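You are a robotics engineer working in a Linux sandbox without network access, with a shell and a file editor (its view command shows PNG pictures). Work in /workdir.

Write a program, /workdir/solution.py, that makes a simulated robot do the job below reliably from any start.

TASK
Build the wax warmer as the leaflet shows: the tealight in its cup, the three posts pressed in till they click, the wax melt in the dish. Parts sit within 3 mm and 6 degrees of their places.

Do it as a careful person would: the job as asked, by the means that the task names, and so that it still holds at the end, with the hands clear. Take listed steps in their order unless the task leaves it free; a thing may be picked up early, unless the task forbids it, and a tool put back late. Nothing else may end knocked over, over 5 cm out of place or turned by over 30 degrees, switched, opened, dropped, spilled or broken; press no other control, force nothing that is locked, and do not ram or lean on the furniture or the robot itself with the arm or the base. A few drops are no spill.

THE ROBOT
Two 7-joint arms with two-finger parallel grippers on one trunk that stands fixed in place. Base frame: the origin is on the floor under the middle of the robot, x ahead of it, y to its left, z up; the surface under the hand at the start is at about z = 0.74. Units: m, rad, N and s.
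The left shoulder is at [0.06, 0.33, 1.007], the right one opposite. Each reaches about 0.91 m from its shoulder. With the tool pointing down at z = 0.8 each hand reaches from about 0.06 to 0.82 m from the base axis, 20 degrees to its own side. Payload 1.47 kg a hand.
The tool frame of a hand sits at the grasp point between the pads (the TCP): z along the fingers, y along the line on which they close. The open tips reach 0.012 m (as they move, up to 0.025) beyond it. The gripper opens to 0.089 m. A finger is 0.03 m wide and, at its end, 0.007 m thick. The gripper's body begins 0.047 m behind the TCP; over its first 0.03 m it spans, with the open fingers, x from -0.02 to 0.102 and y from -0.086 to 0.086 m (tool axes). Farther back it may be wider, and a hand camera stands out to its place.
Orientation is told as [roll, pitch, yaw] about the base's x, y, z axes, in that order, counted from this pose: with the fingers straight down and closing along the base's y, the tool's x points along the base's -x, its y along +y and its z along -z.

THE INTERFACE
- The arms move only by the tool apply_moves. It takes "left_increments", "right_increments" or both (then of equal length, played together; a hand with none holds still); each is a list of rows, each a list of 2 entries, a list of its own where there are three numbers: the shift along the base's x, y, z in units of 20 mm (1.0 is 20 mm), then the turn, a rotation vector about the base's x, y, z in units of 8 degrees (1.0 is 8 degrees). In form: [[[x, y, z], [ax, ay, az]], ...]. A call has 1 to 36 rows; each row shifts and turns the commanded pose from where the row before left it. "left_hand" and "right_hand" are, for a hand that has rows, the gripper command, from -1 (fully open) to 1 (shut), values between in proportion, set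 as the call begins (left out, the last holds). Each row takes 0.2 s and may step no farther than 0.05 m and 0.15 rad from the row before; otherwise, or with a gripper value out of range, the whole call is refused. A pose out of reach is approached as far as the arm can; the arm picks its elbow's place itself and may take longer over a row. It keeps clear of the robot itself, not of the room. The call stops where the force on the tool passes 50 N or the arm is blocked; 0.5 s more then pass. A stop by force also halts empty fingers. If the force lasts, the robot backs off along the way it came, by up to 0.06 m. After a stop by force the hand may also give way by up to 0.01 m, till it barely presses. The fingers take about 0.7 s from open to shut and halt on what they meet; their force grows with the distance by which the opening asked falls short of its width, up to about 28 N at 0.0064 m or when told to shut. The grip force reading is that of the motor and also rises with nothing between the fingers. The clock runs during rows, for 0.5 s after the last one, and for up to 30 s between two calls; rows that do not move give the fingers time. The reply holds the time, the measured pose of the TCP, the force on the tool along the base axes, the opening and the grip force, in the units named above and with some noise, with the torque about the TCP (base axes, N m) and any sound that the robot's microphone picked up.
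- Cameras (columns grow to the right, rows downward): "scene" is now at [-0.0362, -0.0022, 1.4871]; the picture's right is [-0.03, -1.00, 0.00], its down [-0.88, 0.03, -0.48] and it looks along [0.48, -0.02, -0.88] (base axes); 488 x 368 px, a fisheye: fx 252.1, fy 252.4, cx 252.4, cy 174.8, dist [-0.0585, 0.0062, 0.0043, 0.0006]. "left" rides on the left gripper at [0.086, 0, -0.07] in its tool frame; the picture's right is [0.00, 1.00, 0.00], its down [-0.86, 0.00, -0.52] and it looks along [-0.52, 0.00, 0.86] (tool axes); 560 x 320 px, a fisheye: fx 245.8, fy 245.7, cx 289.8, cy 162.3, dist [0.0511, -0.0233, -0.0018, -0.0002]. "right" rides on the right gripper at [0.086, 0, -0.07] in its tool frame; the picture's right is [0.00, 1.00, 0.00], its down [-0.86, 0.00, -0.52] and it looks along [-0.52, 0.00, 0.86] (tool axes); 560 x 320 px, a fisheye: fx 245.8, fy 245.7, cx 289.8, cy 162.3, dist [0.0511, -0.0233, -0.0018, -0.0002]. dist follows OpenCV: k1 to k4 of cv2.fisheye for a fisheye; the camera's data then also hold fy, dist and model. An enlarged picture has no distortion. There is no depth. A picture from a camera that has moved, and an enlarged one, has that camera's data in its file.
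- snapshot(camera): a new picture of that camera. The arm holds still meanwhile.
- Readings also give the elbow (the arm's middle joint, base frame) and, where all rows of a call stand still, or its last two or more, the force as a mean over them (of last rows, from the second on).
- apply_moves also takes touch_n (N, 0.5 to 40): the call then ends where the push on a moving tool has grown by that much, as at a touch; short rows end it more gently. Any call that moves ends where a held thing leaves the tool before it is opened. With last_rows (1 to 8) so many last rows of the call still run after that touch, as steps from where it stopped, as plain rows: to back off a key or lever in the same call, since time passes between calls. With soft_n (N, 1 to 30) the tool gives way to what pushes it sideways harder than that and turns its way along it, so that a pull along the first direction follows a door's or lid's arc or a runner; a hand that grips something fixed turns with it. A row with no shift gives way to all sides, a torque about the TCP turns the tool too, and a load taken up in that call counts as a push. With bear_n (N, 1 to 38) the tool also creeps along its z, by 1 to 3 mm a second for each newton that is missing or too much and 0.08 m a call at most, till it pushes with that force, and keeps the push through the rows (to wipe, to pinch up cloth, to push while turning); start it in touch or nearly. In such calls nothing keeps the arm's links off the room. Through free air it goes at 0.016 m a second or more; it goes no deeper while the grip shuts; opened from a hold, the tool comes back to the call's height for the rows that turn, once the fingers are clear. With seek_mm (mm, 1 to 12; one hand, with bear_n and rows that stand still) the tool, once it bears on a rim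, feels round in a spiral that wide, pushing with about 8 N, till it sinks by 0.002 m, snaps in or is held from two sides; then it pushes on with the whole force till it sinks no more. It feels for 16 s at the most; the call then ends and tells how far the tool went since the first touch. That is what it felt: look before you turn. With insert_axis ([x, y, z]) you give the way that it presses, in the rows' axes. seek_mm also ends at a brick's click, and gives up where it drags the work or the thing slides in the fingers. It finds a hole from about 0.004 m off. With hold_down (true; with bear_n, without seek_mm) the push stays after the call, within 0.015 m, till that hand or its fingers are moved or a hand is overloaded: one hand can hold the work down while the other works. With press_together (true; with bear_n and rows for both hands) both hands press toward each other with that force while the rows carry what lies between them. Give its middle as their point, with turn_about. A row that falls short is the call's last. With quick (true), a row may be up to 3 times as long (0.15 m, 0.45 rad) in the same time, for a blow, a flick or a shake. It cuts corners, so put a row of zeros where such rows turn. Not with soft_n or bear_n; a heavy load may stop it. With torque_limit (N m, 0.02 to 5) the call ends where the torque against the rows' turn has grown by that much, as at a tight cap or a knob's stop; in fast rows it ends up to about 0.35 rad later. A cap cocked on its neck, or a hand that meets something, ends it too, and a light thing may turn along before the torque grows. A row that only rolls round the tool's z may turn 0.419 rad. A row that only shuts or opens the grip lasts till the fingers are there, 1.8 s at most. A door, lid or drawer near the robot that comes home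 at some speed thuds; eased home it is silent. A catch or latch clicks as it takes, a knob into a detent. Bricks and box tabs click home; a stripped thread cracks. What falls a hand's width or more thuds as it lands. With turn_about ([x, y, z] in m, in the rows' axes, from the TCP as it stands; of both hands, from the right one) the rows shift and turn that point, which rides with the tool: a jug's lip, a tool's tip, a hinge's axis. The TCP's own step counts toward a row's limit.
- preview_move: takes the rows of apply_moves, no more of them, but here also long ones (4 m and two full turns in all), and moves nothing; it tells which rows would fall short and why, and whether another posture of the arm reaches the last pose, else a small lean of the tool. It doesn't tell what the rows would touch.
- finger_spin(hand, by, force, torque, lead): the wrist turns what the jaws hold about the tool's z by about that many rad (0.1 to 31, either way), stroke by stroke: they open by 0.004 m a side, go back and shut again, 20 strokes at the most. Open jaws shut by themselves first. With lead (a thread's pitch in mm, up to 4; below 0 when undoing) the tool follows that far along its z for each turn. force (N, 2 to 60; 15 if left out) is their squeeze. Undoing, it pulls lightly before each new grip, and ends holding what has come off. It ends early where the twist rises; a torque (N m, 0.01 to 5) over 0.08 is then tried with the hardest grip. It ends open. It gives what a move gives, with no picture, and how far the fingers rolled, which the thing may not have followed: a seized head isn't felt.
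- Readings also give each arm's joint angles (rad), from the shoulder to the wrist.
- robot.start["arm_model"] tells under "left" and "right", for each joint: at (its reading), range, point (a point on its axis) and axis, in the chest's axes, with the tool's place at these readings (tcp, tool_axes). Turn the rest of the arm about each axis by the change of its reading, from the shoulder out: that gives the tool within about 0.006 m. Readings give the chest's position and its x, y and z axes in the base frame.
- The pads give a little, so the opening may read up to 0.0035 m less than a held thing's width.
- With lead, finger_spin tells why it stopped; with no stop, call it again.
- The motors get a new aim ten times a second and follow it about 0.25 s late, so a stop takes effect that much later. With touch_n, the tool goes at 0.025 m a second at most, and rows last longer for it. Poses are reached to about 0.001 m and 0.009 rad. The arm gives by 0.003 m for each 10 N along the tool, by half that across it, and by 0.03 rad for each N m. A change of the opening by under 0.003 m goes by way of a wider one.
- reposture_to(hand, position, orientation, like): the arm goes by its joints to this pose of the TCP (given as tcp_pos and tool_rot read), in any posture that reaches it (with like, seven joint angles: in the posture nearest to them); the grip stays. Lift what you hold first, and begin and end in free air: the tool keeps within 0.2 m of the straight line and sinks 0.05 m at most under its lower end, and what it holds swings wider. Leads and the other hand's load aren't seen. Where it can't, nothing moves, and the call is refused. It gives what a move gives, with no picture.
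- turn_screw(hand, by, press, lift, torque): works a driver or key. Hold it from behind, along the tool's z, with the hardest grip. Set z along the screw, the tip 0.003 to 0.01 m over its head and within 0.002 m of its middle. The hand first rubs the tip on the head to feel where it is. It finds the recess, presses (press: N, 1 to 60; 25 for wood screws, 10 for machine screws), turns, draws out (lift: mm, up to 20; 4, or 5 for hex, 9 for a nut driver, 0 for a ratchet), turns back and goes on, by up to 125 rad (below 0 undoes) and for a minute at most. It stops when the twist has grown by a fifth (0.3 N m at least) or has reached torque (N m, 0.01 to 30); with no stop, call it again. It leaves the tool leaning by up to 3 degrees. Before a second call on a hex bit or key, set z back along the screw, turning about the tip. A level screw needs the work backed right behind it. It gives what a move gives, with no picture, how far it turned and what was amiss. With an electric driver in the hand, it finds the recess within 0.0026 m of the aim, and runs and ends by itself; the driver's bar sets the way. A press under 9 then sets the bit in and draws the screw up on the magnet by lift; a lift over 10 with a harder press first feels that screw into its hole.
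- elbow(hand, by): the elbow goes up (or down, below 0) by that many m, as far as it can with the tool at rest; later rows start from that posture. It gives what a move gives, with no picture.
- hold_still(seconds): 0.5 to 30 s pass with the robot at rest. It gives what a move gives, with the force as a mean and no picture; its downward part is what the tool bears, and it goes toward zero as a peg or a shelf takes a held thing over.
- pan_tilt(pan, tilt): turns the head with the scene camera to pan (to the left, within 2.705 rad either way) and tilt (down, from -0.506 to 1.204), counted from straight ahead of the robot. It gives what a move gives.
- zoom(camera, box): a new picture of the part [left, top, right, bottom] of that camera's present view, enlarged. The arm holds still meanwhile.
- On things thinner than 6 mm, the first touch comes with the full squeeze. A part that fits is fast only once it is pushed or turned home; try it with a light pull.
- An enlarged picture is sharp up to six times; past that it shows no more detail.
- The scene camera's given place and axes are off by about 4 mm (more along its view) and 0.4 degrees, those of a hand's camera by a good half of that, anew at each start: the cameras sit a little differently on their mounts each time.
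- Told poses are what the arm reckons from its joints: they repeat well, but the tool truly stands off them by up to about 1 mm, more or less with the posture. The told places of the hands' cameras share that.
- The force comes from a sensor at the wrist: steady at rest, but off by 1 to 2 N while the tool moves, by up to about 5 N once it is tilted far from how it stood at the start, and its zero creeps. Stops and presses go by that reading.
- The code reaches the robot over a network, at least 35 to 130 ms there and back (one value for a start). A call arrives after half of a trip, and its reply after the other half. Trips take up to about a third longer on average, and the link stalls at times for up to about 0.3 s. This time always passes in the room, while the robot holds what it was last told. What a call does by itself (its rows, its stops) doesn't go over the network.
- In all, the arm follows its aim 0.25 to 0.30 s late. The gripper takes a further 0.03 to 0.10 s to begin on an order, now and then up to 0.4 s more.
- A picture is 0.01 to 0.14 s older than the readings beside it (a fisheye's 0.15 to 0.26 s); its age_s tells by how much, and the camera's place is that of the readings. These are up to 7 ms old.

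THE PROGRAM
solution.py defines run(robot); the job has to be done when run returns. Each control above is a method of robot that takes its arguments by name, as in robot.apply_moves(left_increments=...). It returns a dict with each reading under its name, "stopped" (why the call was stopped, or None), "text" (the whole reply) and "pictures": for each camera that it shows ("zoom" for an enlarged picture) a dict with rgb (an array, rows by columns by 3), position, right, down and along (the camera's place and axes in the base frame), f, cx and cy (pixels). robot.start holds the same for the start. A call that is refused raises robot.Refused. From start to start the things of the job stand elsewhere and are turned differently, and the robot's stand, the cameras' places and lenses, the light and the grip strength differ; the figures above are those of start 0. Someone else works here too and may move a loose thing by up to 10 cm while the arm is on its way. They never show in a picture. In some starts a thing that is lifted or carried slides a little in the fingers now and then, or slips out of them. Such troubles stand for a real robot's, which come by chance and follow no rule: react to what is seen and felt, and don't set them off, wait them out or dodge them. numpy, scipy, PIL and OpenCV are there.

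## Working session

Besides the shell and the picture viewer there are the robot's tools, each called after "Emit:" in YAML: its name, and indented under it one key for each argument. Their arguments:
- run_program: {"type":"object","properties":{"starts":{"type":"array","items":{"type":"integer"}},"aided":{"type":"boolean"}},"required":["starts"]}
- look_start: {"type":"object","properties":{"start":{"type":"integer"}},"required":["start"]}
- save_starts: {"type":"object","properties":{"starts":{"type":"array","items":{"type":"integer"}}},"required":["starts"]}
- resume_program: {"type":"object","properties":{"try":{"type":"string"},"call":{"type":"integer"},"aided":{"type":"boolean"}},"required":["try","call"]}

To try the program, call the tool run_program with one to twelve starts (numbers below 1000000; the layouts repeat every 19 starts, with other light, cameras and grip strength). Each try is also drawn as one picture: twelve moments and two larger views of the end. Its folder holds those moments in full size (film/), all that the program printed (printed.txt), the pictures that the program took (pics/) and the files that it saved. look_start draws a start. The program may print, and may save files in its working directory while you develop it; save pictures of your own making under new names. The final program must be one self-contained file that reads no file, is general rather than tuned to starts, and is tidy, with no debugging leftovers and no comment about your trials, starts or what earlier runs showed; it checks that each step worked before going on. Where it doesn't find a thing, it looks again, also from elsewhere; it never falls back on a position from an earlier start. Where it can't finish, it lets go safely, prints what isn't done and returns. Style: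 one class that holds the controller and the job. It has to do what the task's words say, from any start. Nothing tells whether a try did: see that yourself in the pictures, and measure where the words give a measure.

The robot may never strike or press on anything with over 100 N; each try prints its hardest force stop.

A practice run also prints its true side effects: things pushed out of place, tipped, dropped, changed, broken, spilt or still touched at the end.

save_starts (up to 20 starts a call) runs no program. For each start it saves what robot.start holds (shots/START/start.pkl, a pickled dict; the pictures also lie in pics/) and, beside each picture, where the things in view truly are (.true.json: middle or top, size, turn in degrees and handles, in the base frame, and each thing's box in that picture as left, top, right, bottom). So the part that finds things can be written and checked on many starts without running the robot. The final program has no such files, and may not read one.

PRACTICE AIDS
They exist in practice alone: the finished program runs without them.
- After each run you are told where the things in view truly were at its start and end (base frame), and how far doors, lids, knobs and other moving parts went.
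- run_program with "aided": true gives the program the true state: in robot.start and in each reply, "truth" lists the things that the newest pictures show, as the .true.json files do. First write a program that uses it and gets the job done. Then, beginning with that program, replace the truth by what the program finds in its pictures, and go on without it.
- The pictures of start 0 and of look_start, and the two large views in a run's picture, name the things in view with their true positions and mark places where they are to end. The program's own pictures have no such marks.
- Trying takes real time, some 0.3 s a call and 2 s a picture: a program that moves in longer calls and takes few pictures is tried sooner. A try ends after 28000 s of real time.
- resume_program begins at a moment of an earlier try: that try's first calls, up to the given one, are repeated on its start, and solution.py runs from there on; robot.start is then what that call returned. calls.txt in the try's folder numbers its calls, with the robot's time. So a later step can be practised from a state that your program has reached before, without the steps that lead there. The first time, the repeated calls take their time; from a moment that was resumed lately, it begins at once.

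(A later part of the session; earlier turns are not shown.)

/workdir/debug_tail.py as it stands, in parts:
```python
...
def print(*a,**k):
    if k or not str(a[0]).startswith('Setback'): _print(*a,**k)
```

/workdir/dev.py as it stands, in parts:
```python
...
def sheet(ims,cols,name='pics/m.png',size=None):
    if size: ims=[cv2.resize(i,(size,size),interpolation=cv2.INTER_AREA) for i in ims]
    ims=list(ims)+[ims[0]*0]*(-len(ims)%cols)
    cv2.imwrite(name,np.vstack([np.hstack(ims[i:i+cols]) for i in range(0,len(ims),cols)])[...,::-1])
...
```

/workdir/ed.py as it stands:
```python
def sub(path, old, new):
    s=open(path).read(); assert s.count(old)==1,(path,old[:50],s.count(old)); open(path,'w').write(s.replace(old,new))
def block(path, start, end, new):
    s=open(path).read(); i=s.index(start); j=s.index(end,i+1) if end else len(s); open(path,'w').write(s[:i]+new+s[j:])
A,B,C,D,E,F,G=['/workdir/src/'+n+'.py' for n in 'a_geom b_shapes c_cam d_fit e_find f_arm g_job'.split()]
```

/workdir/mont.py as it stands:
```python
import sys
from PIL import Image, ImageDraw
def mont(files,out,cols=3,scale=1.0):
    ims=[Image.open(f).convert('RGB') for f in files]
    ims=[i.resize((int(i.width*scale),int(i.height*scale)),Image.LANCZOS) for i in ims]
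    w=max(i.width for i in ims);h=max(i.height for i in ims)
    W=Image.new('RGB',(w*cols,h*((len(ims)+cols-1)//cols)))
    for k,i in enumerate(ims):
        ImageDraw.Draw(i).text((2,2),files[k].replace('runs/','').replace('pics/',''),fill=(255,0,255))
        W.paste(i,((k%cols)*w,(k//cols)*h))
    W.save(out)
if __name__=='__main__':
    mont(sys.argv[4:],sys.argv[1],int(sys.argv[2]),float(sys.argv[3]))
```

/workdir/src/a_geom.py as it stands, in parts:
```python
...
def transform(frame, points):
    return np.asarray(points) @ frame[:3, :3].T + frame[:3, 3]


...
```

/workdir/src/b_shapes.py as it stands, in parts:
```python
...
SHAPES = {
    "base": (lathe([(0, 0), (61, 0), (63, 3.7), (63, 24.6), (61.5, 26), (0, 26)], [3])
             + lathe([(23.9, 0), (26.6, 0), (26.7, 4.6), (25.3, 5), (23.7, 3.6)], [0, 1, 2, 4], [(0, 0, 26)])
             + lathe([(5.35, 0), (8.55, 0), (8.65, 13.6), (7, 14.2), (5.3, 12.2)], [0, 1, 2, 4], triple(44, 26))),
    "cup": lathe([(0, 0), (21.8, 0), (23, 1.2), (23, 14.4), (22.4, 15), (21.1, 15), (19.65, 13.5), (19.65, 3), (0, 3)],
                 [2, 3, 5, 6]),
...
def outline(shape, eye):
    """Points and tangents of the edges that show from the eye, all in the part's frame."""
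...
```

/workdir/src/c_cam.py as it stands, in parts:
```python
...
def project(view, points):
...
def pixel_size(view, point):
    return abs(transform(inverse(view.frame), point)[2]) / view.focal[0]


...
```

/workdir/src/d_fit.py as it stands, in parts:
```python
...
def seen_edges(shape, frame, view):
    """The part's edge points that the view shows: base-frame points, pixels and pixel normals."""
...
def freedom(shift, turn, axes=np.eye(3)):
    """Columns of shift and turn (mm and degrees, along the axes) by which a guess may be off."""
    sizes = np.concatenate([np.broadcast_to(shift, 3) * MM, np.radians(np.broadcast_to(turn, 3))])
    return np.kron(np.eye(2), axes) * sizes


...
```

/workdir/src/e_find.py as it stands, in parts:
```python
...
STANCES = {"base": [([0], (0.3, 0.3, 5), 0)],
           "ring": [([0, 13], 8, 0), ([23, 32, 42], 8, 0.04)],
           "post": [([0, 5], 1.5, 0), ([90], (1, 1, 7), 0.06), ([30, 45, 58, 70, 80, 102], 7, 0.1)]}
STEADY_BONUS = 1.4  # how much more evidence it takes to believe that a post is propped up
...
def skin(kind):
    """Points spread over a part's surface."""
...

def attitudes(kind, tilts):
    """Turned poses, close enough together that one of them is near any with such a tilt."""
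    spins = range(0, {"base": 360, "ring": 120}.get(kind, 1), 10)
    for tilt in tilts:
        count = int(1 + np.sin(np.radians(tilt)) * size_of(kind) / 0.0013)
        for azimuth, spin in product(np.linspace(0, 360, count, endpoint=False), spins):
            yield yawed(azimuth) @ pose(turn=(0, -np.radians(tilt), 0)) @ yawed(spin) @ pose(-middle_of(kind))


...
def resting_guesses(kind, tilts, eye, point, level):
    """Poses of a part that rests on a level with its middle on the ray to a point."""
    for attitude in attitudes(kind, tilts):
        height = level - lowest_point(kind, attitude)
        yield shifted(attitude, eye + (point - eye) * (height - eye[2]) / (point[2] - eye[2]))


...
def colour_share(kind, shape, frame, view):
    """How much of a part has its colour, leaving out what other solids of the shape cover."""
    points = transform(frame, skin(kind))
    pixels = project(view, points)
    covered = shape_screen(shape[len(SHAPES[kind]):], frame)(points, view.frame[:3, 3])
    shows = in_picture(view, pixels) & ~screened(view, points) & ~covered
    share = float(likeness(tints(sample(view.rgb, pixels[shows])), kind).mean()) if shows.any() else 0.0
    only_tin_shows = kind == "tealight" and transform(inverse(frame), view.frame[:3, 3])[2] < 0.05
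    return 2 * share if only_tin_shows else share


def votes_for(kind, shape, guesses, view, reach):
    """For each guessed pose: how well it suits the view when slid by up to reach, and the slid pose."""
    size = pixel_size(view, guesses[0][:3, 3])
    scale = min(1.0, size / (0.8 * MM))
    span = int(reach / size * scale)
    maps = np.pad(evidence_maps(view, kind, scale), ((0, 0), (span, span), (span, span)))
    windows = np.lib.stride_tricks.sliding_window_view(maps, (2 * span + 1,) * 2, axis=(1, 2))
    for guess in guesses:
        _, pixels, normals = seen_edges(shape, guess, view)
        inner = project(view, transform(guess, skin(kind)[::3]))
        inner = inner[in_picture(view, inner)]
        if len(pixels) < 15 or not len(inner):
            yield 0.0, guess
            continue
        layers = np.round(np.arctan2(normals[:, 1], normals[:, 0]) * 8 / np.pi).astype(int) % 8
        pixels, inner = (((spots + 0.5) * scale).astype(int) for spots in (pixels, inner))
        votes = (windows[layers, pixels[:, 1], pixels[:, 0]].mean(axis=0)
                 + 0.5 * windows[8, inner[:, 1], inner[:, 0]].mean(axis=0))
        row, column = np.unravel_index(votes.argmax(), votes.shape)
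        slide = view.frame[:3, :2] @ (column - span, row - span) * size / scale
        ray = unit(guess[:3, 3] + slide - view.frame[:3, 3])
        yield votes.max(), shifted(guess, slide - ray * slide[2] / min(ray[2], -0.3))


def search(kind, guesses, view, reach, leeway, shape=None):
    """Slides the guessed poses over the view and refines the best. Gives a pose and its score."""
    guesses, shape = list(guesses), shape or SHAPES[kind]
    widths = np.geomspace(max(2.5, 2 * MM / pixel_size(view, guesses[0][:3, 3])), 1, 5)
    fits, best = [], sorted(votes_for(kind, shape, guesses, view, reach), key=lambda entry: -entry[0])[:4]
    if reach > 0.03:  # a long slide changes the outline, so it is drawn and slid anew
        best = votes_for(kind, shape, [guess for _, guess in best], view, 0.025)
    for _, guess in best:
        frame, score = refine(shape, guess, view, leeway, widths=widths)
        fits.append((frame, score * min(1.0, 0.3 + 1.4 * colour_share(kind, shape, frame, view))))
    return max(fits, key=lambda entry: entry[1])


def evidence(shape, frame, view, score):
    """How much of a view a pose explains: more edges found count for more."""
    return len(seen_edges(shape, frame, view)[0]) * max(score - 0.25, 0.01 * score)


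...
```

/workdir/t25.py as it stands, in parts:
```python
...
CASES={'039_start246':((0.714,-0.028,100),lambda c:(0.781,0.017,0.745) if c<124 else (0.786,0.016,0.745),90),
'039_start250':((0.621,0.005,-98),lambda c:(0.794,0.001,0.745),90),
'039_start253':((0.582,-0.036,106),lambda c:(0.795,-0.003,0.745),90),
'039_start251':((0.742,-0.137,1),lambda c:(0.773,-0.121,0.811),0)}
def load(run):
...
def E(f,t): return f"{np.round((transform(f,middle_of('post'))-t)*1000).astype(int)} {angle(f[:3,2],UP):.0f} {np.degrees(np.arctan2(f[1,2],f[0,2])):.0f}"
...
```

```bash
cd /workdir && cat src/f_arm.py; cat t25.py; cat t4.py
```

```text
# ---------------------------------------------------------------------------- the arm

def make_arm(model, chest):
    axes = np.array(model["axis"]) @ chest[:3, :3].T
    return Record(axes=unit(axes), points=transform(chest, model["point"]), at=np.array(model["at"]),
                  limits=np.array(model["range"]),
                  tool=chest @ pose(model["tcp"], Rotation.from_matrix(np.transpose(model["tool_axes"])).as_matrix()))


def arm_state(arm, joints):
    """The tool's pose and the Jacobian at these joint angles."""
    turns = Rotation.from_rotvec(arm.axes * (joints - arm.at)[:, None]).as_matrix()
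    frame, axes, points = np.eye(4), [], []
    for turn, axis, point in zip(turns, arm.axes, arm.points):
        axes.append(frame[:3, :3] @ axis)
        points.append(transform(frame, point))
        frame = frame @ pose(point - turn @ point, turn)
    tool = frame @ arm.tool
    return tool, np.hstack([np.cross(axes, tool[:3, 3] - points), axes]).T


def joints_for(arm, joints, goal):
    """The joint angles nearest to the given ones that reach a nearby pose, or None."""
    for _ in range(8):
        tool, jacobian = arm_state(arm, joints)
        miss = np.concatenate(difference(tool, goal))
        if np.linalg.norm(miss) < 1e-3:
            return joints
        joints = joints + jacobian.T @ np.linalg.solve(jacobian @ jacobian.T + 1e-4 * np.eye(6), miss)
    return None


def steps_along(path, shift, turn=0.14):
    """The poses that lead along a path in steps of at most this shift and turn."""
    for start, end in zip(path, path[1:]):
        length, swing = np.linalg.norm(difference(start, end), axis=1)
        count = int(np.ceil(max(length / shift, swing / turn) - 1e-6))
        yield from (between(start, end, (k + 1) / count) for k in range(count))


def joints_after(arm, joints, path):
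    """The joint angles at a path's end, or None if it leads near a limit or a straight joint."""
    for goal in steps_along(path, 0.06, 0.25):
        joints = joints_for(arm, joints, goal)
        if joints is None or joints[3] < 0.5 or joints[5] < 0.2:
            return None
        if np.any(joints < arm.limits[:, 0] + 0.1) or np.any(joints > arm.limits[:, 1] - 0.1):
            return None
    return joints


def strain(arm, tools):
    """How awkward tool poses are for an arm: stretched, cramped, leaning, twisted or across the body."""
    fingers, reach = tools[..., :3, 2], tools[..., :3, 3] - arm.points[0]
    wrist = reach - 0.247 * fingers
    stretch, across = np.linalg.norm(wrist, axis=-1), np.abs(wrist[..., 1])
    lean = np.degrees(np.arccos(np.clip(-fingers[..., 2], -1, 1)))
    twist = np.degrees(np.arccos(np.clip(np.sum(unit(np.cross(reach, UP)) * tools[..., :3, 1], axis=-1), -1, 1)))
    cost = (np.maximum(np.abs(stretch - 0.5) - 0.14, 0) / 0.04) ** 2 + (lean / 25) ** 2 + (twist / 70) ** 2
    return np.where((stretch < 0.725) & (across < 0.55) & (lean < 65), cost + (across / 0.45) ** 2, np.inf)


# ---------------------------------------------------------------------------- the gripper

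WIDEST = 0.0888
CAMERA_MOUNT = pose((0.0855, 0, -0.0701), Rotation.from_euler("xyz", (-31.14, 0, 90), degrees=True).as_matrix())
FINGER_EDGES = np.array([[(14.3, 45.8, 10.4), (14.7, 50.4, 10.7)], [(11, 45.27, 11.8), (-11, 45.27, 11.8)],
                         [(-14.9, 44.64, 7), (-14.9, 44.63, -20)], [(15.9, 51.25, 7), (15.9, 51.26, -3)]]) * MM


def open_finger_outline():
    ends = np.concatenate([FINGER_EDGES, FINGER_EDGES * (1, -1, 1)])
    return (np.linspace(ends[:, 0], ends[:, 1], 14, axis=1).reshape(-1, 3),
            np.repeat(unit(ends[:, 1] - ends[:, 0]), 14, axis=0))


def tip_reach(opening):
    """How far the fingertips reach beyond the TCP."""
    return np.sqrt(0.055 ** 2 - (opening / 2 - 0.0089) ** 2) - 0.03


def finger_boxes(opening):
    """Corners of the pads, their backs and the knuckles in the tool frame."""
    inner, tip = opening / 2 / MM, tip_reach(opening) / MM
    boxes = np.array([[(-15.5, inner, tip - 41), (15.5, inner + 7, tip)],
                      [(-8.5, inner + 7, tip - 45), (8.5, inner + 14, tip - 8)],
                      [(-14, inner, tip - 70), (14, inner + 20, tip - 35)]]) * MM
    return [np.sort(box * (1, side, 1), axis=0) for box in boxes for side in (1, -1)]


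def box_skin(low, high, spacing):
    grid = np.stack(np.meshgrid(*[np.linspace(a, b, int((b - a) / spacing) + 2) for a, b in zip(low, high)]), axis=-1)
    return grid[np.any(np.isclose(grid, low) | np.isclose(grid, high), axis=-1)]


@cache
def pad_points(opening):
    return np.concatenate([box_skin(*box, 0.004) for box in finger_boxes(opening)[:2]])


def body_boxes(opening):
    """Corners of the linkage, the body, its plug and the camera in the tool frame."""
    linkage = 58 + 0.35 * opening / MM
    return list(np.array([[(-20, -linkage, -80), (20, linkage, -42)], [(-37, -52, -250), (37, 52, -47)],
                          [(-62, -20, -125), (-32, 20, -80)], [(37, -20, -100), (107, 20, -57)]]) * MM)


@cache
def gripper_points(opening):
    """Points on the fingers and, with a margin, on the rest of the gripper."""
    return np.concatenate([pad_points(opening)] + [box_skin(*box, 0.007) for box in finger_boxes(opening)[2:]]
                          + [box_skin(low - 0.005, high + 0.005, 0.011) for low, high in body_boxes(opening)])


def gripper_screen(tool, opening):
    boxes = finger_boxes(opening) + body_boxes(opening)[:2]

    def hides(points, eye):
        points, eye = transform(inverse(tool), points), transform(inverse(tool), eye)
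        spans = [span_in_box(*box, points, unit(eye - points)) for box in boxes]
        return np.any([leave > enter for enter, leave in spans], axis=0)
    return hides


def shape_screen(shape, frame):
    return lambda points, eye: behind_shape(shape, transform(inverse(frame), points), transform(inverse(frame), eye))


def upright_grasps(kind, tips):
    """Tool poses in a part's frame that come from its top side, and what speaks against each."""
    width = KINDS[kind].width * MM
    slants = [(0, 7), (0, -7)] + [(pitch, 0) for pitch in (0, 15, 30, 40, 50, -15, -30, -40, -50)]
    for (rank, tip), (pitch, offset) in product(enumerate(tips), slants):
        tool = hand_pose((0, 0, 0), 0, pitch)
        corner = np.clip(-pitch * (0.3 if kind == "post" else 0.6), -11, 11) * MM
        contact = transform(tool, (corner - offset * MM, 0, tip_reach(width) - 0.004))
        lowest = transform(tool, pad_points(width))[:, 2].min()
        yield shifted(tool, (-contact[0], 0, tip * MM - lowest)), 2.0 * rank + 0.3 * bool(offset)


def fallen_grasps(kind):
    """Grasps for a round part that lies on its top or on its side."""
    for grasp, cost in upright_grasps(kind, (5, 9, 14)):
        yield pose(2 * middle_of(kind), (np.pi, 0, 0)) @ grasp, cost + 4.0
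    for pitch in (70, 90, 110, -70, -90):
        yield hand_pose(middle_of(kind), 0, pitch) @ pose(UP * (0.006 - tip_reach(KINDS[kind].width * MM))), 4.0


def lying_post_grasps():
    """Grasps whose fingertips reach no farther than the far side of the post."""
    for (rank, height), pitch in product(enumerate((62, 44, 24, 8)), (60, 75, 90, 105, 120, -35, -45, -60, -90)):
        tool, side = hand_pose((0, 0, 0), 0, pitch), np.sign(pitch)
        pads = transform(tool, pad_points(0.01)) * (side, 1, 1)
        axis = pads[:, 0].max() - 4.2 * MM
        yield shifted(tool, (-side * axis, 0, height * MM - pads[pads[:, 0] > axis, 2].mean())), 5.0 + 2.0 * rank


@cache
def grasps(kind):
    """All grasps round a part that touch it with the pads alone, and their costs."""
    width = KINDS[kind].width * MM
    sideways = [*upright_grasps(kind, KINDS[kind].tips),
                *(lying_post_grasps() if kind == "post" else fallen_grasps(kind))]
    points = np.concatenate([gripper_points(width + play) for play in (0.003, 0.01)])
    valid = [(turn @ grasp, cost) for (grasp, cost), turn in product(sideways, turns_of(15))
             if distance_to(SHAPES[kind], transform(turn @ grasp, points)).min() > 0.7 * MM]
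    return tuple(np.array(column) for column in zip(*valid))


def fingertip_places(kind, frame, slide):
    """Where a fingertip may go to slide a part: on its top or, for a lying post, rather behind it."""
    if kind != "post" or abs(frame[2, 2]) > 0.6:
        top = transform(frame, [*skin(kind), 2 * middle_of(kind)])[:, 2].max()
        return [np.append(transform(frame, middle_of(kind))[:2], top)]
    axis = transform(frame, np.outer((40, 60, 20, 70, 8), UP) * MM)
    along = unit(slide) @ frame[:3, 2]
    backs = axis - 0.005 * unit(slide) if abs(along) < 0.5 else [transform(frame, 2 * middle_of(kind) * (along < 0))]
    return [back - gap * unit(slide) for back, gap in product(backs, (0.01, 0.018))] + list(axis + 0.005 * UP)


def fingertip_poses(contact, aside):
    """Tool poses that put the lowest edge of the shut fingers on a point, leaning over a short or a long side."""
    for heading, lean in product(range(0, 360, 15), (0, 15, 30, 45)):
        tool = hand_pose(contact, heading, lean) @ pose((0, aside, -tip_reach(0)))
        yield tool @ pose((0.3 * lean * MM, 0, 0))
        yield from (tool @ pose((6 * MM, 0, 0)) @ yawed(spin) for spin in (90, -90) if lean)


def look_poses(arm, target, distance):
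    """Tool poses, the easiest first, whose camera sees the target at a slant and clear of the fingers."""
    reach = target - arm.points[0]
    tools = []
    for turn, (lean, slant) in product(range(-120, 121, 30), ((0, -28), (45, 26), (55, 42))):
        heading = np.degrees(np.arctan2(reach[1], reach[0])) + turn
        tool = hand_pose(target - distance * hand_pose(target, heading, slant)[:3, 2], heading, lean)
        tools.append(tool @ pose(-CAMERA_MOUNT[:3, 3]))
    return sorted(tools, key=lambda tool: float(strain(arm, tool)))
from dev import *
import re,os
class Fake: Refused=Exception
WaxWarmerJob.note=lambda *a,**k:None
CASES={'039_start246':((0.714,-0.028,100),lambda c:(0.781,0.017,0.745) if c<124 else (0.786,0.016,0.745),90),
'039_start250':((0.621,0.005,-98),lambda c:(0.794,0.001,0.745),90),
'039_start253':((0.582,-0.036,106),lambda c:(0.795,-0.003,0.745),90),
'039_start251':((0.742,-0.137,1),lambda c:(0.773,-0.121,0.811),0)}
def load(run):
    d='runs/'+run; Z=[int(l.split()[0]) for l in open(d+'/calls.txt') if l.split()[-1]=='zoom' and l[0].isdigit()]
    P=sorted(glob.glob(d+'/pics/*_zoom.png'),key=lambda f:int(os.path.basename(f).split('_')[0])); assert len(Z)==len(P),(len(Z),len(P))
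    Z={c:p[:-4] for c,p in zip(Z,P)}
    r=Fake(); r.start=pickle.load(open('shots/0/start.pkl','rb')); r.start['pictures']={n:pic(d+'/pics/000_'+n) for n in('scene','left','right')}
    J=WaxWarmerJob(r); J.move=lambda *a,**k:None; L=[l.split() for l in open(d+'/log.txt')]
    for w in L:
        if w[2]=='calibrate': J.call=lambda *a,**k:{'pictures':{'zoom':pic(Z[int(w[1][1:])])}}; J.calibrate_hand_camera(w[3])
    b,T,tilt=CASES[run]; J.base.frame=pose((b[0],b[1],0.74))@yawed(b[2]+90)
    for p in J.parts[:2]: p.seat=J.seats_for(p)[0].seat
    J.note_pose(J.base,J.base.frame)
    V=lambda w:J.seen_past(make_view(pic(Z[int(w[1][1:])]),J.cameras[w[3]]),J.parts[2])
    for w,n in zip(L,L[1:]):
        if w[2]=='inspect' and w[4]=='post':
            c=int(w[1][1:]); v=V(w); t=np.array(T(c))
            if c>95 and n[2]=='second' and np.linalg.norm(project(v,t)-280)*pixel_size(v,t)<0.06: yield c,v,V(n) if n[2]=='second' else None,t,tilt
def E(f,t): return f"{np.round((transform(f,middle_of('post'))-t)*1000).astype(int)} {angle(f[:3,2],UP):.0f} {np.degrees(np.arctan2(f[1,2],f[0,2])):.0f}"
if __name__=='__main__':
  for run in sys.argv[1:]:
    run='039_start'+run; print(run)
    for k,(c,v,s,t,tilt) in enumerate(load(run)):
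        if k>=int(os.environ.get('N',8)): break
        level=CHART_LEVEL if tilt else 0.77; z=0.745 if tilt else 0.79
        ray=v.frame[:3,:3]@np.append((280-v.centre)/v.focal,1); point=v.frame[:3,3]+ray*(z-v.frame[2,3])/ray[2]
        t0=time.time(); f,sc=locate('post',SHAPES['post'],v,point,0.03 if tilt else 0.06,level); out=f'c{c} first {sc:.2f} {E(f,t)}'
        f0=f
        if s: f,sc=triangulate('post',f,v,s); out+=f' | second {sc:.2f} {E(f,t)}'
        out+=str(LAST)
        print(' ',out,f'{time.time()-t0:.0f}s',flush=True)
from dev import *
class Fake:
    Refused=Exception
WaxWarmerJob.note=lambda s,*a,**k:SC.append(a[2]) if a[0]=='spot' else None
def job(s):
    D=data(s); r=Fake(); r.start=pickle.load(open(f'shots/{s}/start.pkl','rb')); J=WaxWarmerJob(r)
    J.scene_views=lambda:[make_view(p,J.cameras['scene']) for p in [D['scene']]+D['tiles']]
    V=J.scene_views(); J.relief=relief(chart(V),covered_by([],None)); J.spot(J.base,V,chart(V),[]); B=true_pose(D['T']['warmer base'][0])
    J.cameras['scene'].correction=pose(difference(J.base.frame,B)[0]@V[0].frame[:3,:3]); J.base.frame=B
    J.survey(J.base); return J,D
SC=[]
if __name__=='__main__':
  for s in map(int,sys.argv[1:]):
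    SC.clear(); t=time.time(); J,D=job(s); out=[f"{SC[0]:.2f} {np.linalg.norm(J.cameras['scene'].correction[:3,3])*1000:.0f}"]
    for p,sc in zip(J.parts,SC[1:]):
        if p.frame is None: out.append(p.kind+' MISS'); continue
        tt=min((t for n in NAMES if NAMES[n]==p.kind for t in D['T'][n]),key=lambda t:np.linalg.norm(p.frame[:3,3]-t['centre']))
        e=(transform(p.frame,middle_of(p.kind))-transform(true_pose(tt),middle_of(p.kind)))*1000
        out.append(f"{p.kind[:2]} {sc:.2f} {e[0]:.0f},{e[1]:.0f},{e[2]:.0f} t{angle(p.frame[:3,2],UP)-tt['tilt']:.0f}")
    print(s,'|'.join(out),f'{time.time()-t:.0f}s',flush=True)
```

```bash
cd /workdir && cat t30.py; ls runs | tail -12; ls pics | tail -5
```

```text
from t25 import *
ims=[]
for run in ('041_start261','041_start256','041_start265','041_start259'):
    d='runs/'+run; cam=make_camera(pic(d+'/pics/000_scene'))
    S=sorted(glob.glob(d+'/pics/*_scene.png'))[1]; n=int(os.path.basename(S)[:3])
    V=[make_view(pic(S[:-4]),cam)]+[make_view(pic(f'{d}/pics/{n+k:03d}_zoom'),cam) for k in(1,2,3)]
    t=chart(V); h=relief(t,covered_by([],None))-TABLE_Z
    g=t[...,2]-(t[...,0]-t[...,1])/3; im=np.uint8(np.clip(np.exp(np.dstack([g+t[...,0],g,g-t[...,1]]))-12,0,255)).copy()
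    for lv,c in((0.005,(0,0,255)),(0.015,(255,0,0)),(0.09,(255,0,255))): cv2.drawContours(im,cv2.findContours(np.uint8(h>lv),cv2.RETR_LIST,1)[0],-1,c,1)
    ims.append(im[::-1,::-1][:,:760].copy())
sheet(ims,2)
039_start253
040_start250
041_start254
041_start255
041_start256
041_start257
041_start258
041_start259
041_start260
041_start261
041_start262
041_start265
all0.png
all1.png
m.png
```

```bash
cd /workdir && grep -n 'post' runs/041_start265/log.txt | cut -c1-190 | sed -n 1,70p
```

```text
8:49s c20 spot post 0.57 | err [ 0.4  2.2 -0.5] tilt 0.4 0
9:58s c20 spot post 0.59 | err [-0.1  3.1 -0.4] tilt 1.8 0
10:71s c20 spot post 0.57 | err [ 1.5  3.1 -0.4] tilt 1.4 0
40:250s c85 inspect left post 0.7 | err [ 0.5 -1.2  0.9] tilt 0.3 0 v016
45:271s c96 DROP post 8 11 [(array([ 28., -17.,  33.]), 87)]
49:284s c103 SETBACK the post isn't in its seat
50:293s c105 inspect right post 0.36 | err [-25.1  35.6  39.5] tilt 27.3 87 v020
51:329s c109 second left post 0.37 | err [ -4.7   9.4 -19. ] tilt 90.0 87 v021
52:407s c115 spot post 0.33 | err [  0.1 -15.6 100.6] tilt 0.1 87
53:428s c117 spot post 0.54 | err [-18.3  -5.8  -5.5] tilt 58.6 87
54:437s c119 inspect right post 0.38 | err [-46.6   0.4  14. ] tilt 30.4 87 v022
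55:466s c121 second right post 0.34 | err [-74.1  10.9  21.5] tilt 0.0 87 v023
56:571s c125 spot post 0.49 | err [-12.6  37.9  -5. ] tilt 57.6 87
57:593s c129 inspect right post 0.42 | err [-17.3 -12.2  13.5] tilt 0.8 87 v024
58:673s c131 spot post 0.33 | err [-12.6  37.9  -5. ] tilt 57.6 87
59:758s c133 spot post 0.33 | err [-12.6  37.9  -5. ] tilt 57.6 87
60:818s c135 spot post 0.33 | err [-12.6  37.9  -5. ] tilt 57.6 87
61:892s c139 spot post 0.33 | err [-12.6  37.9  -5. ] tilt 57.6 87
62:955s c143 spot post 0.33 | err [-12.6  37.9  -5. ] tilt 57.6 87
63:1003s c147 spot post 0.33 | err [-12.6  37.9  -5. ] tilt 57.6 87
64:1054s c149 spot post 0.33 | err [-12.6  37.9  -5. ] tilt 57.6 87
65:1054s c149 SETBACK the post is nowhere to be seen
68:1072s c154 SETBACK the post isn't in its seat
69:1076s c156 inspect right post 0.36 | err [-20.1 -14.2  39.8] tilt 0.6 87 v027
70:1093s c160 second left post 0.37 | err [ 0.2 -2.6 -2. ] tilt 90.0 87 v028
71:1134s c166 spot post 0.33 | err [-12.6  37.9  -5. ] tilt 57.6 87
72:1154s c168 spot post 0.54 | err [  1.6  40.  -28. ] tilt 90.0 87
73:1173s c172 spot post 0.5 | err [-13.7  41.8  -4. ] tilt 56.1 87
74:1183s c176 inspect right post 0.41 | err [-17.3 -11.6  14.1] tilt 1.3 87 v029
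75:1218s c178 spot post 0.33 | err [-13.7  41.8  -4. ] tilt 56.1 87
76:1259s c180 spot post 0.33 | err [-13.7  41.8  -4. ] tilt 56.1 87
77:1297s c184 spot post 0.33 | err [-13.7  41.8  -4. ] tilt 56.1 87
78:1334s c188 spot post 0.33 | err [-13.7  41.8  -4. ] tilt 56.1 87
79:1373s c192 spot post 0.33 | err [-13.7  41.8  -4. ] tilt 56.1 87
80:1416s c196 spot post 0.33 | err [-13.7  41.8  -4. ] tilt 56.1 87
81:1464s c200 spot post 0.33 | err [-13.7  41.8  -4. ] tilt 56.1 87
82:1464s c200 SETBACK the post is nowhere to be seen
85:1480s c205 SETBACK the post isn't in its seat
86:1483s c207 inspect right post 0.36 | err [-23.8 -16.8  37.2] tilt 2.6 87 v032
87:1496s c211 second left post 0.44 | err [-0.  -2.3 -1.9] tilt 89.9 87 v033
91:1506s c217 SETBACK the post has moved
94:1510s c220 SETBACK the post isn't in its seat
95:1513s c222 inspect right post 0.54 | err [-27.9  51.1  36. ] tilt 29.7 87 v037
96:1528s c226 second left post 0.23 | err [-32.   55.   38.3] tilt 31.9 87 v038
97:1569s c232 spot post 0.33 | err [-0.  -2.3 -1.9] tilt 90.0 87
98:1587s c234 spot post 0.53 | err [-18.8  -5.2  -5.6] tilt 58.6 87
99:1593s c236 inspect right post 0.4 | err [-46.7   0.4  13.8] tilt 29.9 87 v039
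100:1605s c238 second right post 0.37 | err [-74.1  10.5  21.5] tilt 0.1 87 v040
101:1617s c242 spot post 0.5 | err [-8.2 40.9 -5.3] tilt 58.2 87
102:1625s c246 inspect right post 0.4 | err [-16.6 -11.3  14.1] tilt 0.8 87 v041
103:1662s c248 spot post 0.33 | err [-8.2 40.9 -5.3] tilt 58.2 87
```

```bash
cd /workdir && d=runs/041_start265; python mont.py pics/m.png 3 0.75 $d/v020* $d/v021* $d/v027* $d/v028* $d/v033* $d/v034* 
```

```text
(no output)
```

View /workdir/pics/m.png

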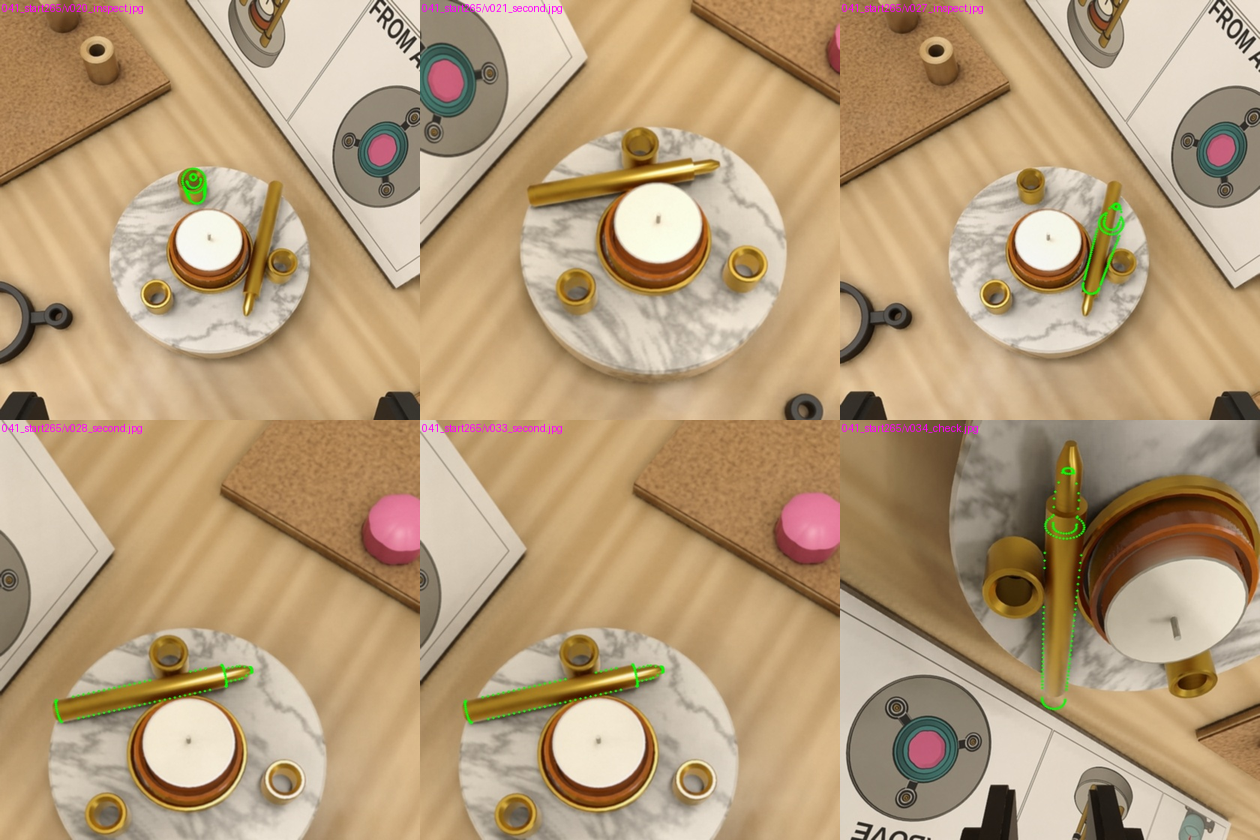

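```bash
cd /workdir && cp -r src old/src_041 && python - <<'EOF'
from ed import *
s=open('t25.py').read()
s=s.replace("'039_start251':","'041_start265':((0.714,-0.028,100),lambda c:(0.741,-0.045,0.773),0),\n'039_start251':")
s=s.replace("run='039_start'+run;","run=[k for k in CASES if k.endswith(run)][0];")
open('t25.py','w').write(s)
EOF
N=5 python t25.py 265
python - <<'EOF'
from ed import *
sub(E,'''    fits, best = [], sorted(votes_for(kind, shape, guesses, view, reach), key=lambda entry: -entry[0])[:4]
    if reach > 0.03:  # a long slide changes the outline, so it is drawn and slid anew
        best = votes_for(kind, shape, [guess for _, guess in best], view, 0.025)
    for _, guess in best:
''','''    if reach > 0.03:  # a long slide changes the outline and what hides it, so a short one follows
        guesses, reach = best_slid(kind, shape, guesses, Record(**{**vars(view), "screens": []}), reach), 0.025
    fits = []
    for guess in best_slid(kind, shape, guesses, view, reach):
''')
sub(E,'''def search(kind,''','''def best_slid(kind, shape, guesses, view, reach):
    return [guess for _, guess in sorted(votes_for(kind, shape, guesses, view, reach), key=lambda entry: -entry[0])[:4]]


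def search(kind,''')
EOF
N=5 python t25.py 265
```

```text
041_start265
  c105 first 0.38 [-26 -18  38] 2 174 | second 0.43 [ 0 -4 -2] 90 -137[12, 41] 6s
  c119 first 0.44 [ 1  0 -5] 89 -138 | second 0.49 [-2  1 -2] 90 -140[73, 58] 6s
  c156 first 0.36 [-24 -16  39] 2 118 | second 0.38 [ 0 -3 -2] 90 -138[17, 32] 7s
  c207 first 0.40 [-24 -17  37] 2 175 | second 0.43 [ 0 -2 -2] 90 -138[17, 47] 7s
  c222 first 0.52 [ 1 -1 -5] 90 -137 | second 0.51 [-1 -4 -2] 90 -137[33, 64] 6s
041_start265
  c105 first 0.37 [-23 -16  39] 2 114 | second 0.42 [ 0 -4 -2] 90 -137[14, 40] 6s
  c119 first 0.44 [ 1  0 -5] 89 -138 | second 0.49 [-2  1 -2] 90 -140[73, 58] 5s
  c156 first 0.38 [-25 -16  38] 3 163 | second 0.34 [-1  2 -2] 90 -138[20, 34] 7s
  c207 first 0.37 [-23 -16  38] 2 113 | second 0.42 [ 0 -2 -2] 90 -138[13, 45] 7s
  c222 first 0.52 [ 1 -1 -5] 90 -137 | second 0.51 [-1 -4 -2] 90 -137[29, 64] 7s
```

```bash
cd /workdir && cat > t31.py <<'EOF'
from t25 import *
ims=[]
for k,(c,v,s,t,tilt) in enumerate(load('041_start265')):
    if k not in (0,2): continue
    level=0.77; z=0.79
    ray=v.frame[:3,:3]@np.append((280-v.centre)/v.focal,1); point=v.frame[:3,3]+ray*(z-v.frame[2,3])/ray[2]
    for tilts,turn,h in STANCES['post']:
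        g=list(resting_guesses('post',tilts,v.frame[:3,3],point,level))
        if tilts==[90]:
            for vo,f in sorted(votes_for('post',SHAPES['post'],g,Record(**{**vars(v),'screens':[]}),0.06),key=lambda e:-e[0])[:6]: print('   vote',round(vo,2),E(f,t))
        f,sc=search('post',g,v,0.06,freedom((6,6,3),turn))
        print(c,tilts,round(sc,2),round(evidence(SHAPES['post'],f,v,sc-h)),len(seen_edges(SHAPES['post'],f,v)[0]),round(colour_share('post',SHAPES['post'],f,v),2),E(f,t),pixel_size(v,t))
        im=np.uint8(v.rgb.clip(0,255)); im=cv2.resize(im,None,fx=3,fy=3)
        for p in seen_edges(SHAPES['post'],f,v)[1]: cv2.circle(im,tuple(int(x) for x in p*3+1),1,(0,255,0),-1)
        ims.append(im[650:1350,800:1300])
sheet(ims,3)
EOF
python t31.py
```

```text
105 [0, 5] 0.37 18 149 0.55 [-23 -16  39] 2 114 0.00045518530226037795
   vote 0.74 [-38  -1   2] 90 160
   vote 0.72 [-4 -1  2] 90 -140
   vote 0.68 [7 8 2] 90 40
   vote 0.67 [-36  -6   2] 90 -20
   vote 0.67 [-6  1  2] 90 -130
   vote 0.61 [-40   0   2] 90 -50
105 [90] 0.42 14 130 0.35 [ 1  3 -6] 89 -139 0.00045518530226037795
105 [30, 45, 58, 70, 80, 102] 0.34 0 147 0.52 [-14  -8  28] 47 -141 0.00045518530226037795
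156 [0, 5] 0.38 20 147 0.64 [-25 -16  38] 3 163 0.00045576934350324426
   vote 0.72 [-39  -2   2] 90 160
   vote 0.71 [-4 -1  2] 90 -140
   vote 0.69 [6 8 2] 90 40
   vote 0.65 [-6  1  2] 90 -130
   vote 0.65 [-37  -6   2] 90 -20
   vote 0.61 [-1  0  2] 90 50
156 [90] 0.42 15 133 0.35 [ 0  3 -7] 89 -139 0.00045576934350324426
156 [30, 45, 58, 70, 80, 102] 0.35 0 128 0.65 [-18 -14  39] 29 -117 0.00045576934350324426
```

View /workdir/pics/m.png

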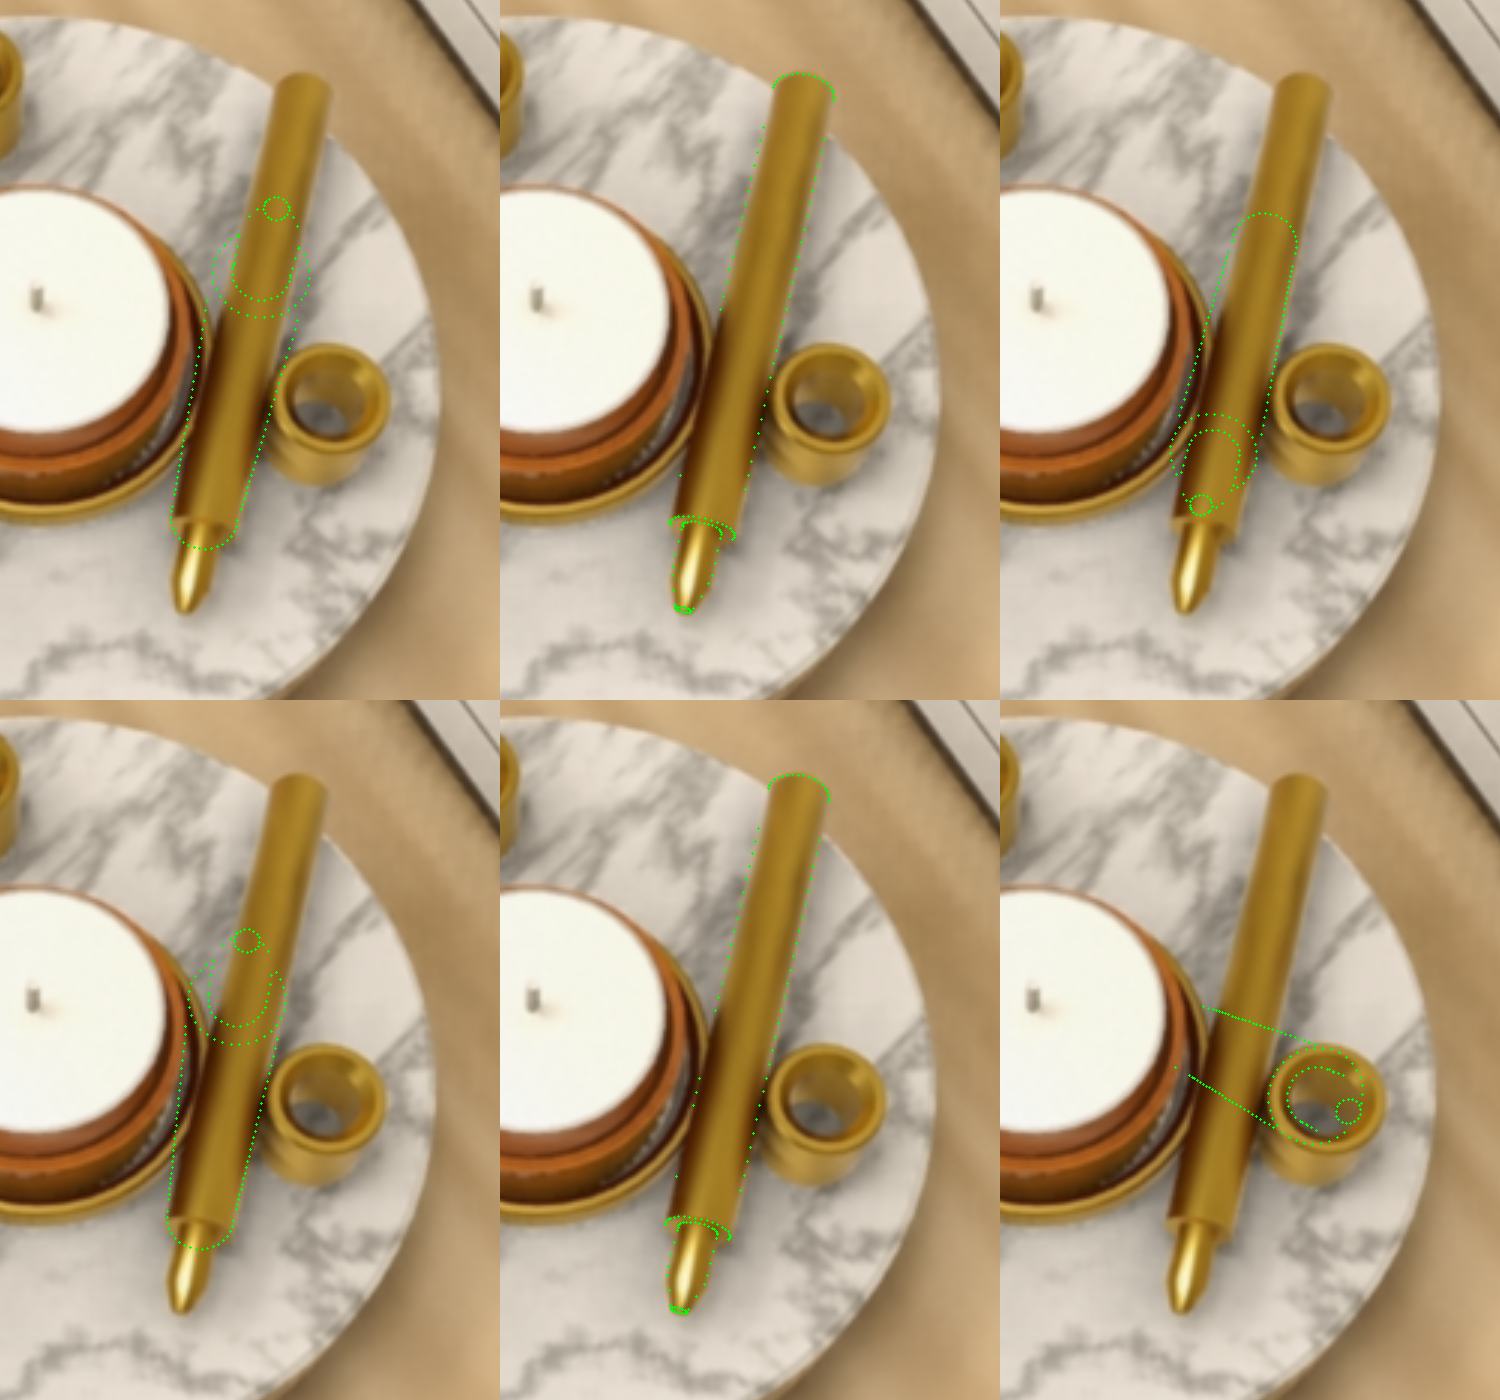

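```bash
cd /workdir && python - <<'EOF'
from ed import *
sub(E,'''def attitudes(kind, tilts):''','''def flesh(kind):
    """Points at which a part shows its colour; those on a thin post's surface mostly lie on its outline."""
    return skin(kind) * ((0.6, 0.6, 1) if kind == "post" else 1)


def attitudes(kind, tilts):''')
sub(E,'''    points = transform(frame, skin(kind))
    pixels = project(view, points)
    covered''','''    points = transform(frame, flesh(kind))
    pixels = project(view, points)
    covered''')
sub(E,'''transform(guess, skin(kind)[::3])''','''transform(guess, flesh(kind)[::3])''')
sub(E,'([30, 45, 58, 70, 80, 102], 7, 0.1)','([17, 30, 45, 58, 70, 80, 102], 7, 0.1)')
EOF
(N=5 python t25.py 265 251 253 > o1 &  N=6 python t25.py 246 250 > o2; wait; cat o1 o2)
```

```text
041_start265
  c105 first 0.46 [ 1  3 -6] 89 -139 | second 0.60 [-1 -1  3] 88 -138[77, 40] 7s
  c119 first 0.48 [ 1  0 -5] 89 -138 | second 0.49 [-2  1 -2] 90 -140[78, 58] 7s
  c156 first 0.48 [ 0  3 -7] 89 -139 | second 0.49 [ 0 -1  2] 89 -138[68, 31] 7s
  c207 first 0.46 [ 1  3 -6] 89 -139 | second 0.50 [-1 -1  2] 90 -137[67, 46] 7s
  c222 first 0.51 [ 1 -1 -5] 90 -137 | second 0.52 [-1 -4 -2] 90 -137[69, 65] 8s
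039_start251
  c101 first 0.49 [ 0 -2  2] 1 -80 | second 0.51 [ 1 -1  0] 0 173[76, 78] 9s
  c164 first 0.51 [ 2 -1  0] 0 -72 | second 0.50 [ 0 -1  0] 0 170[69, 75] 9s
  c229 first 0.50 [ 1 -2  1] 1 -87 | second 0.51 [ 1 -1  1] 0 -171[74, 77] 7s
  c265 first 0.54 [ 1 -1  0] 0 -151 | second 0.56 [ 1 -1  0] 0 -168[57, 69] 7s
  c300 first 0.51 [ 0 -2  0] 1 5 | second 0.52 [ 0 -1  0] 0 -178[73, 80] 8s
039_start253
  c109 first 0.44 [ 2  0 -1] 91 -96 | second 0.51 [2 0 0] 90 -96[83, 69] 7s
  c123 first 0.44 [ 1  0 -1] 90 -96 | second 0.50 [1 0 0] 90 -96[75, 68] 6s
  c145 first 0.30 [1 4 6] 90 -98 | second 0.54 [1 0 0] 90 -96[65, 76] 7s
  c157 first 0.43 [-1  0 -1] 90 -95 | second 0.52 [-2  0  0] 90 -95[76, 72] 8s
  c173 first 0.42 [-1  0 -1] 91 -96 | second 0.52 [-1  0  0] 90 -96[77, 71] 8s
039_start246
  c105 first 0.62 [-2 -9  5] 90 -93 | second 0.64 [1 0 0] 90 -93[61, 55] 8s
  c117 first 0.41 [-15  27  40] 30 -143 | second 0.56 [ 1 -2  0] 90 -93[0, 60] 8s
  c132 first 0.57 [-3 -8  4] 90 -94 | second 0.55 [ 1 13  0] 90 86[70, 65] 9s
  c144 first 0.61 [0 0 2] 90 -94 | second 0.63 [0 0 0] 90 -94[70, 59] 7s
  c156 first 0.63 [0 0 2] 90 -94 | second 0.73 [ 2  3 -5] 86 -97[72, 33] 7s
  c168 first 0.62 [0 0 2] 90 -94 | second 0.63 [1 0 0] 90 -94[69, 60] 6s
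039_start250
  c115 first 0.51 [ 0 -2 -1] 90 -89 | second 0.62 [ 0 -2  0] 90 -89[104, 97] 9s
  c119 first 0.60 [-1 -1  1] 91 -89 | second 0.63 [-1 -1  0] 90 -89[108, 103] 6s
  c127 first 0.32 [-1  3  6] 90 -90 | second 0.54 [-1  0  0] 90 -89[61, 78] 7s
  c135 first 0.32 [-1  3  6] 90 -91 | second 0.55 [-1  0  0] 90 -89[61, 80] 6s
  c143 first 0.32 [-1  3  6] 90 -91 | second 0.55 [0 0 0] 90 -89[59, 79] 6s
  c157 first 0.31 [-2  3  6] 90 -91 | second 0.55 [-1  0  0] 90 -89[58, 81] 6s
```

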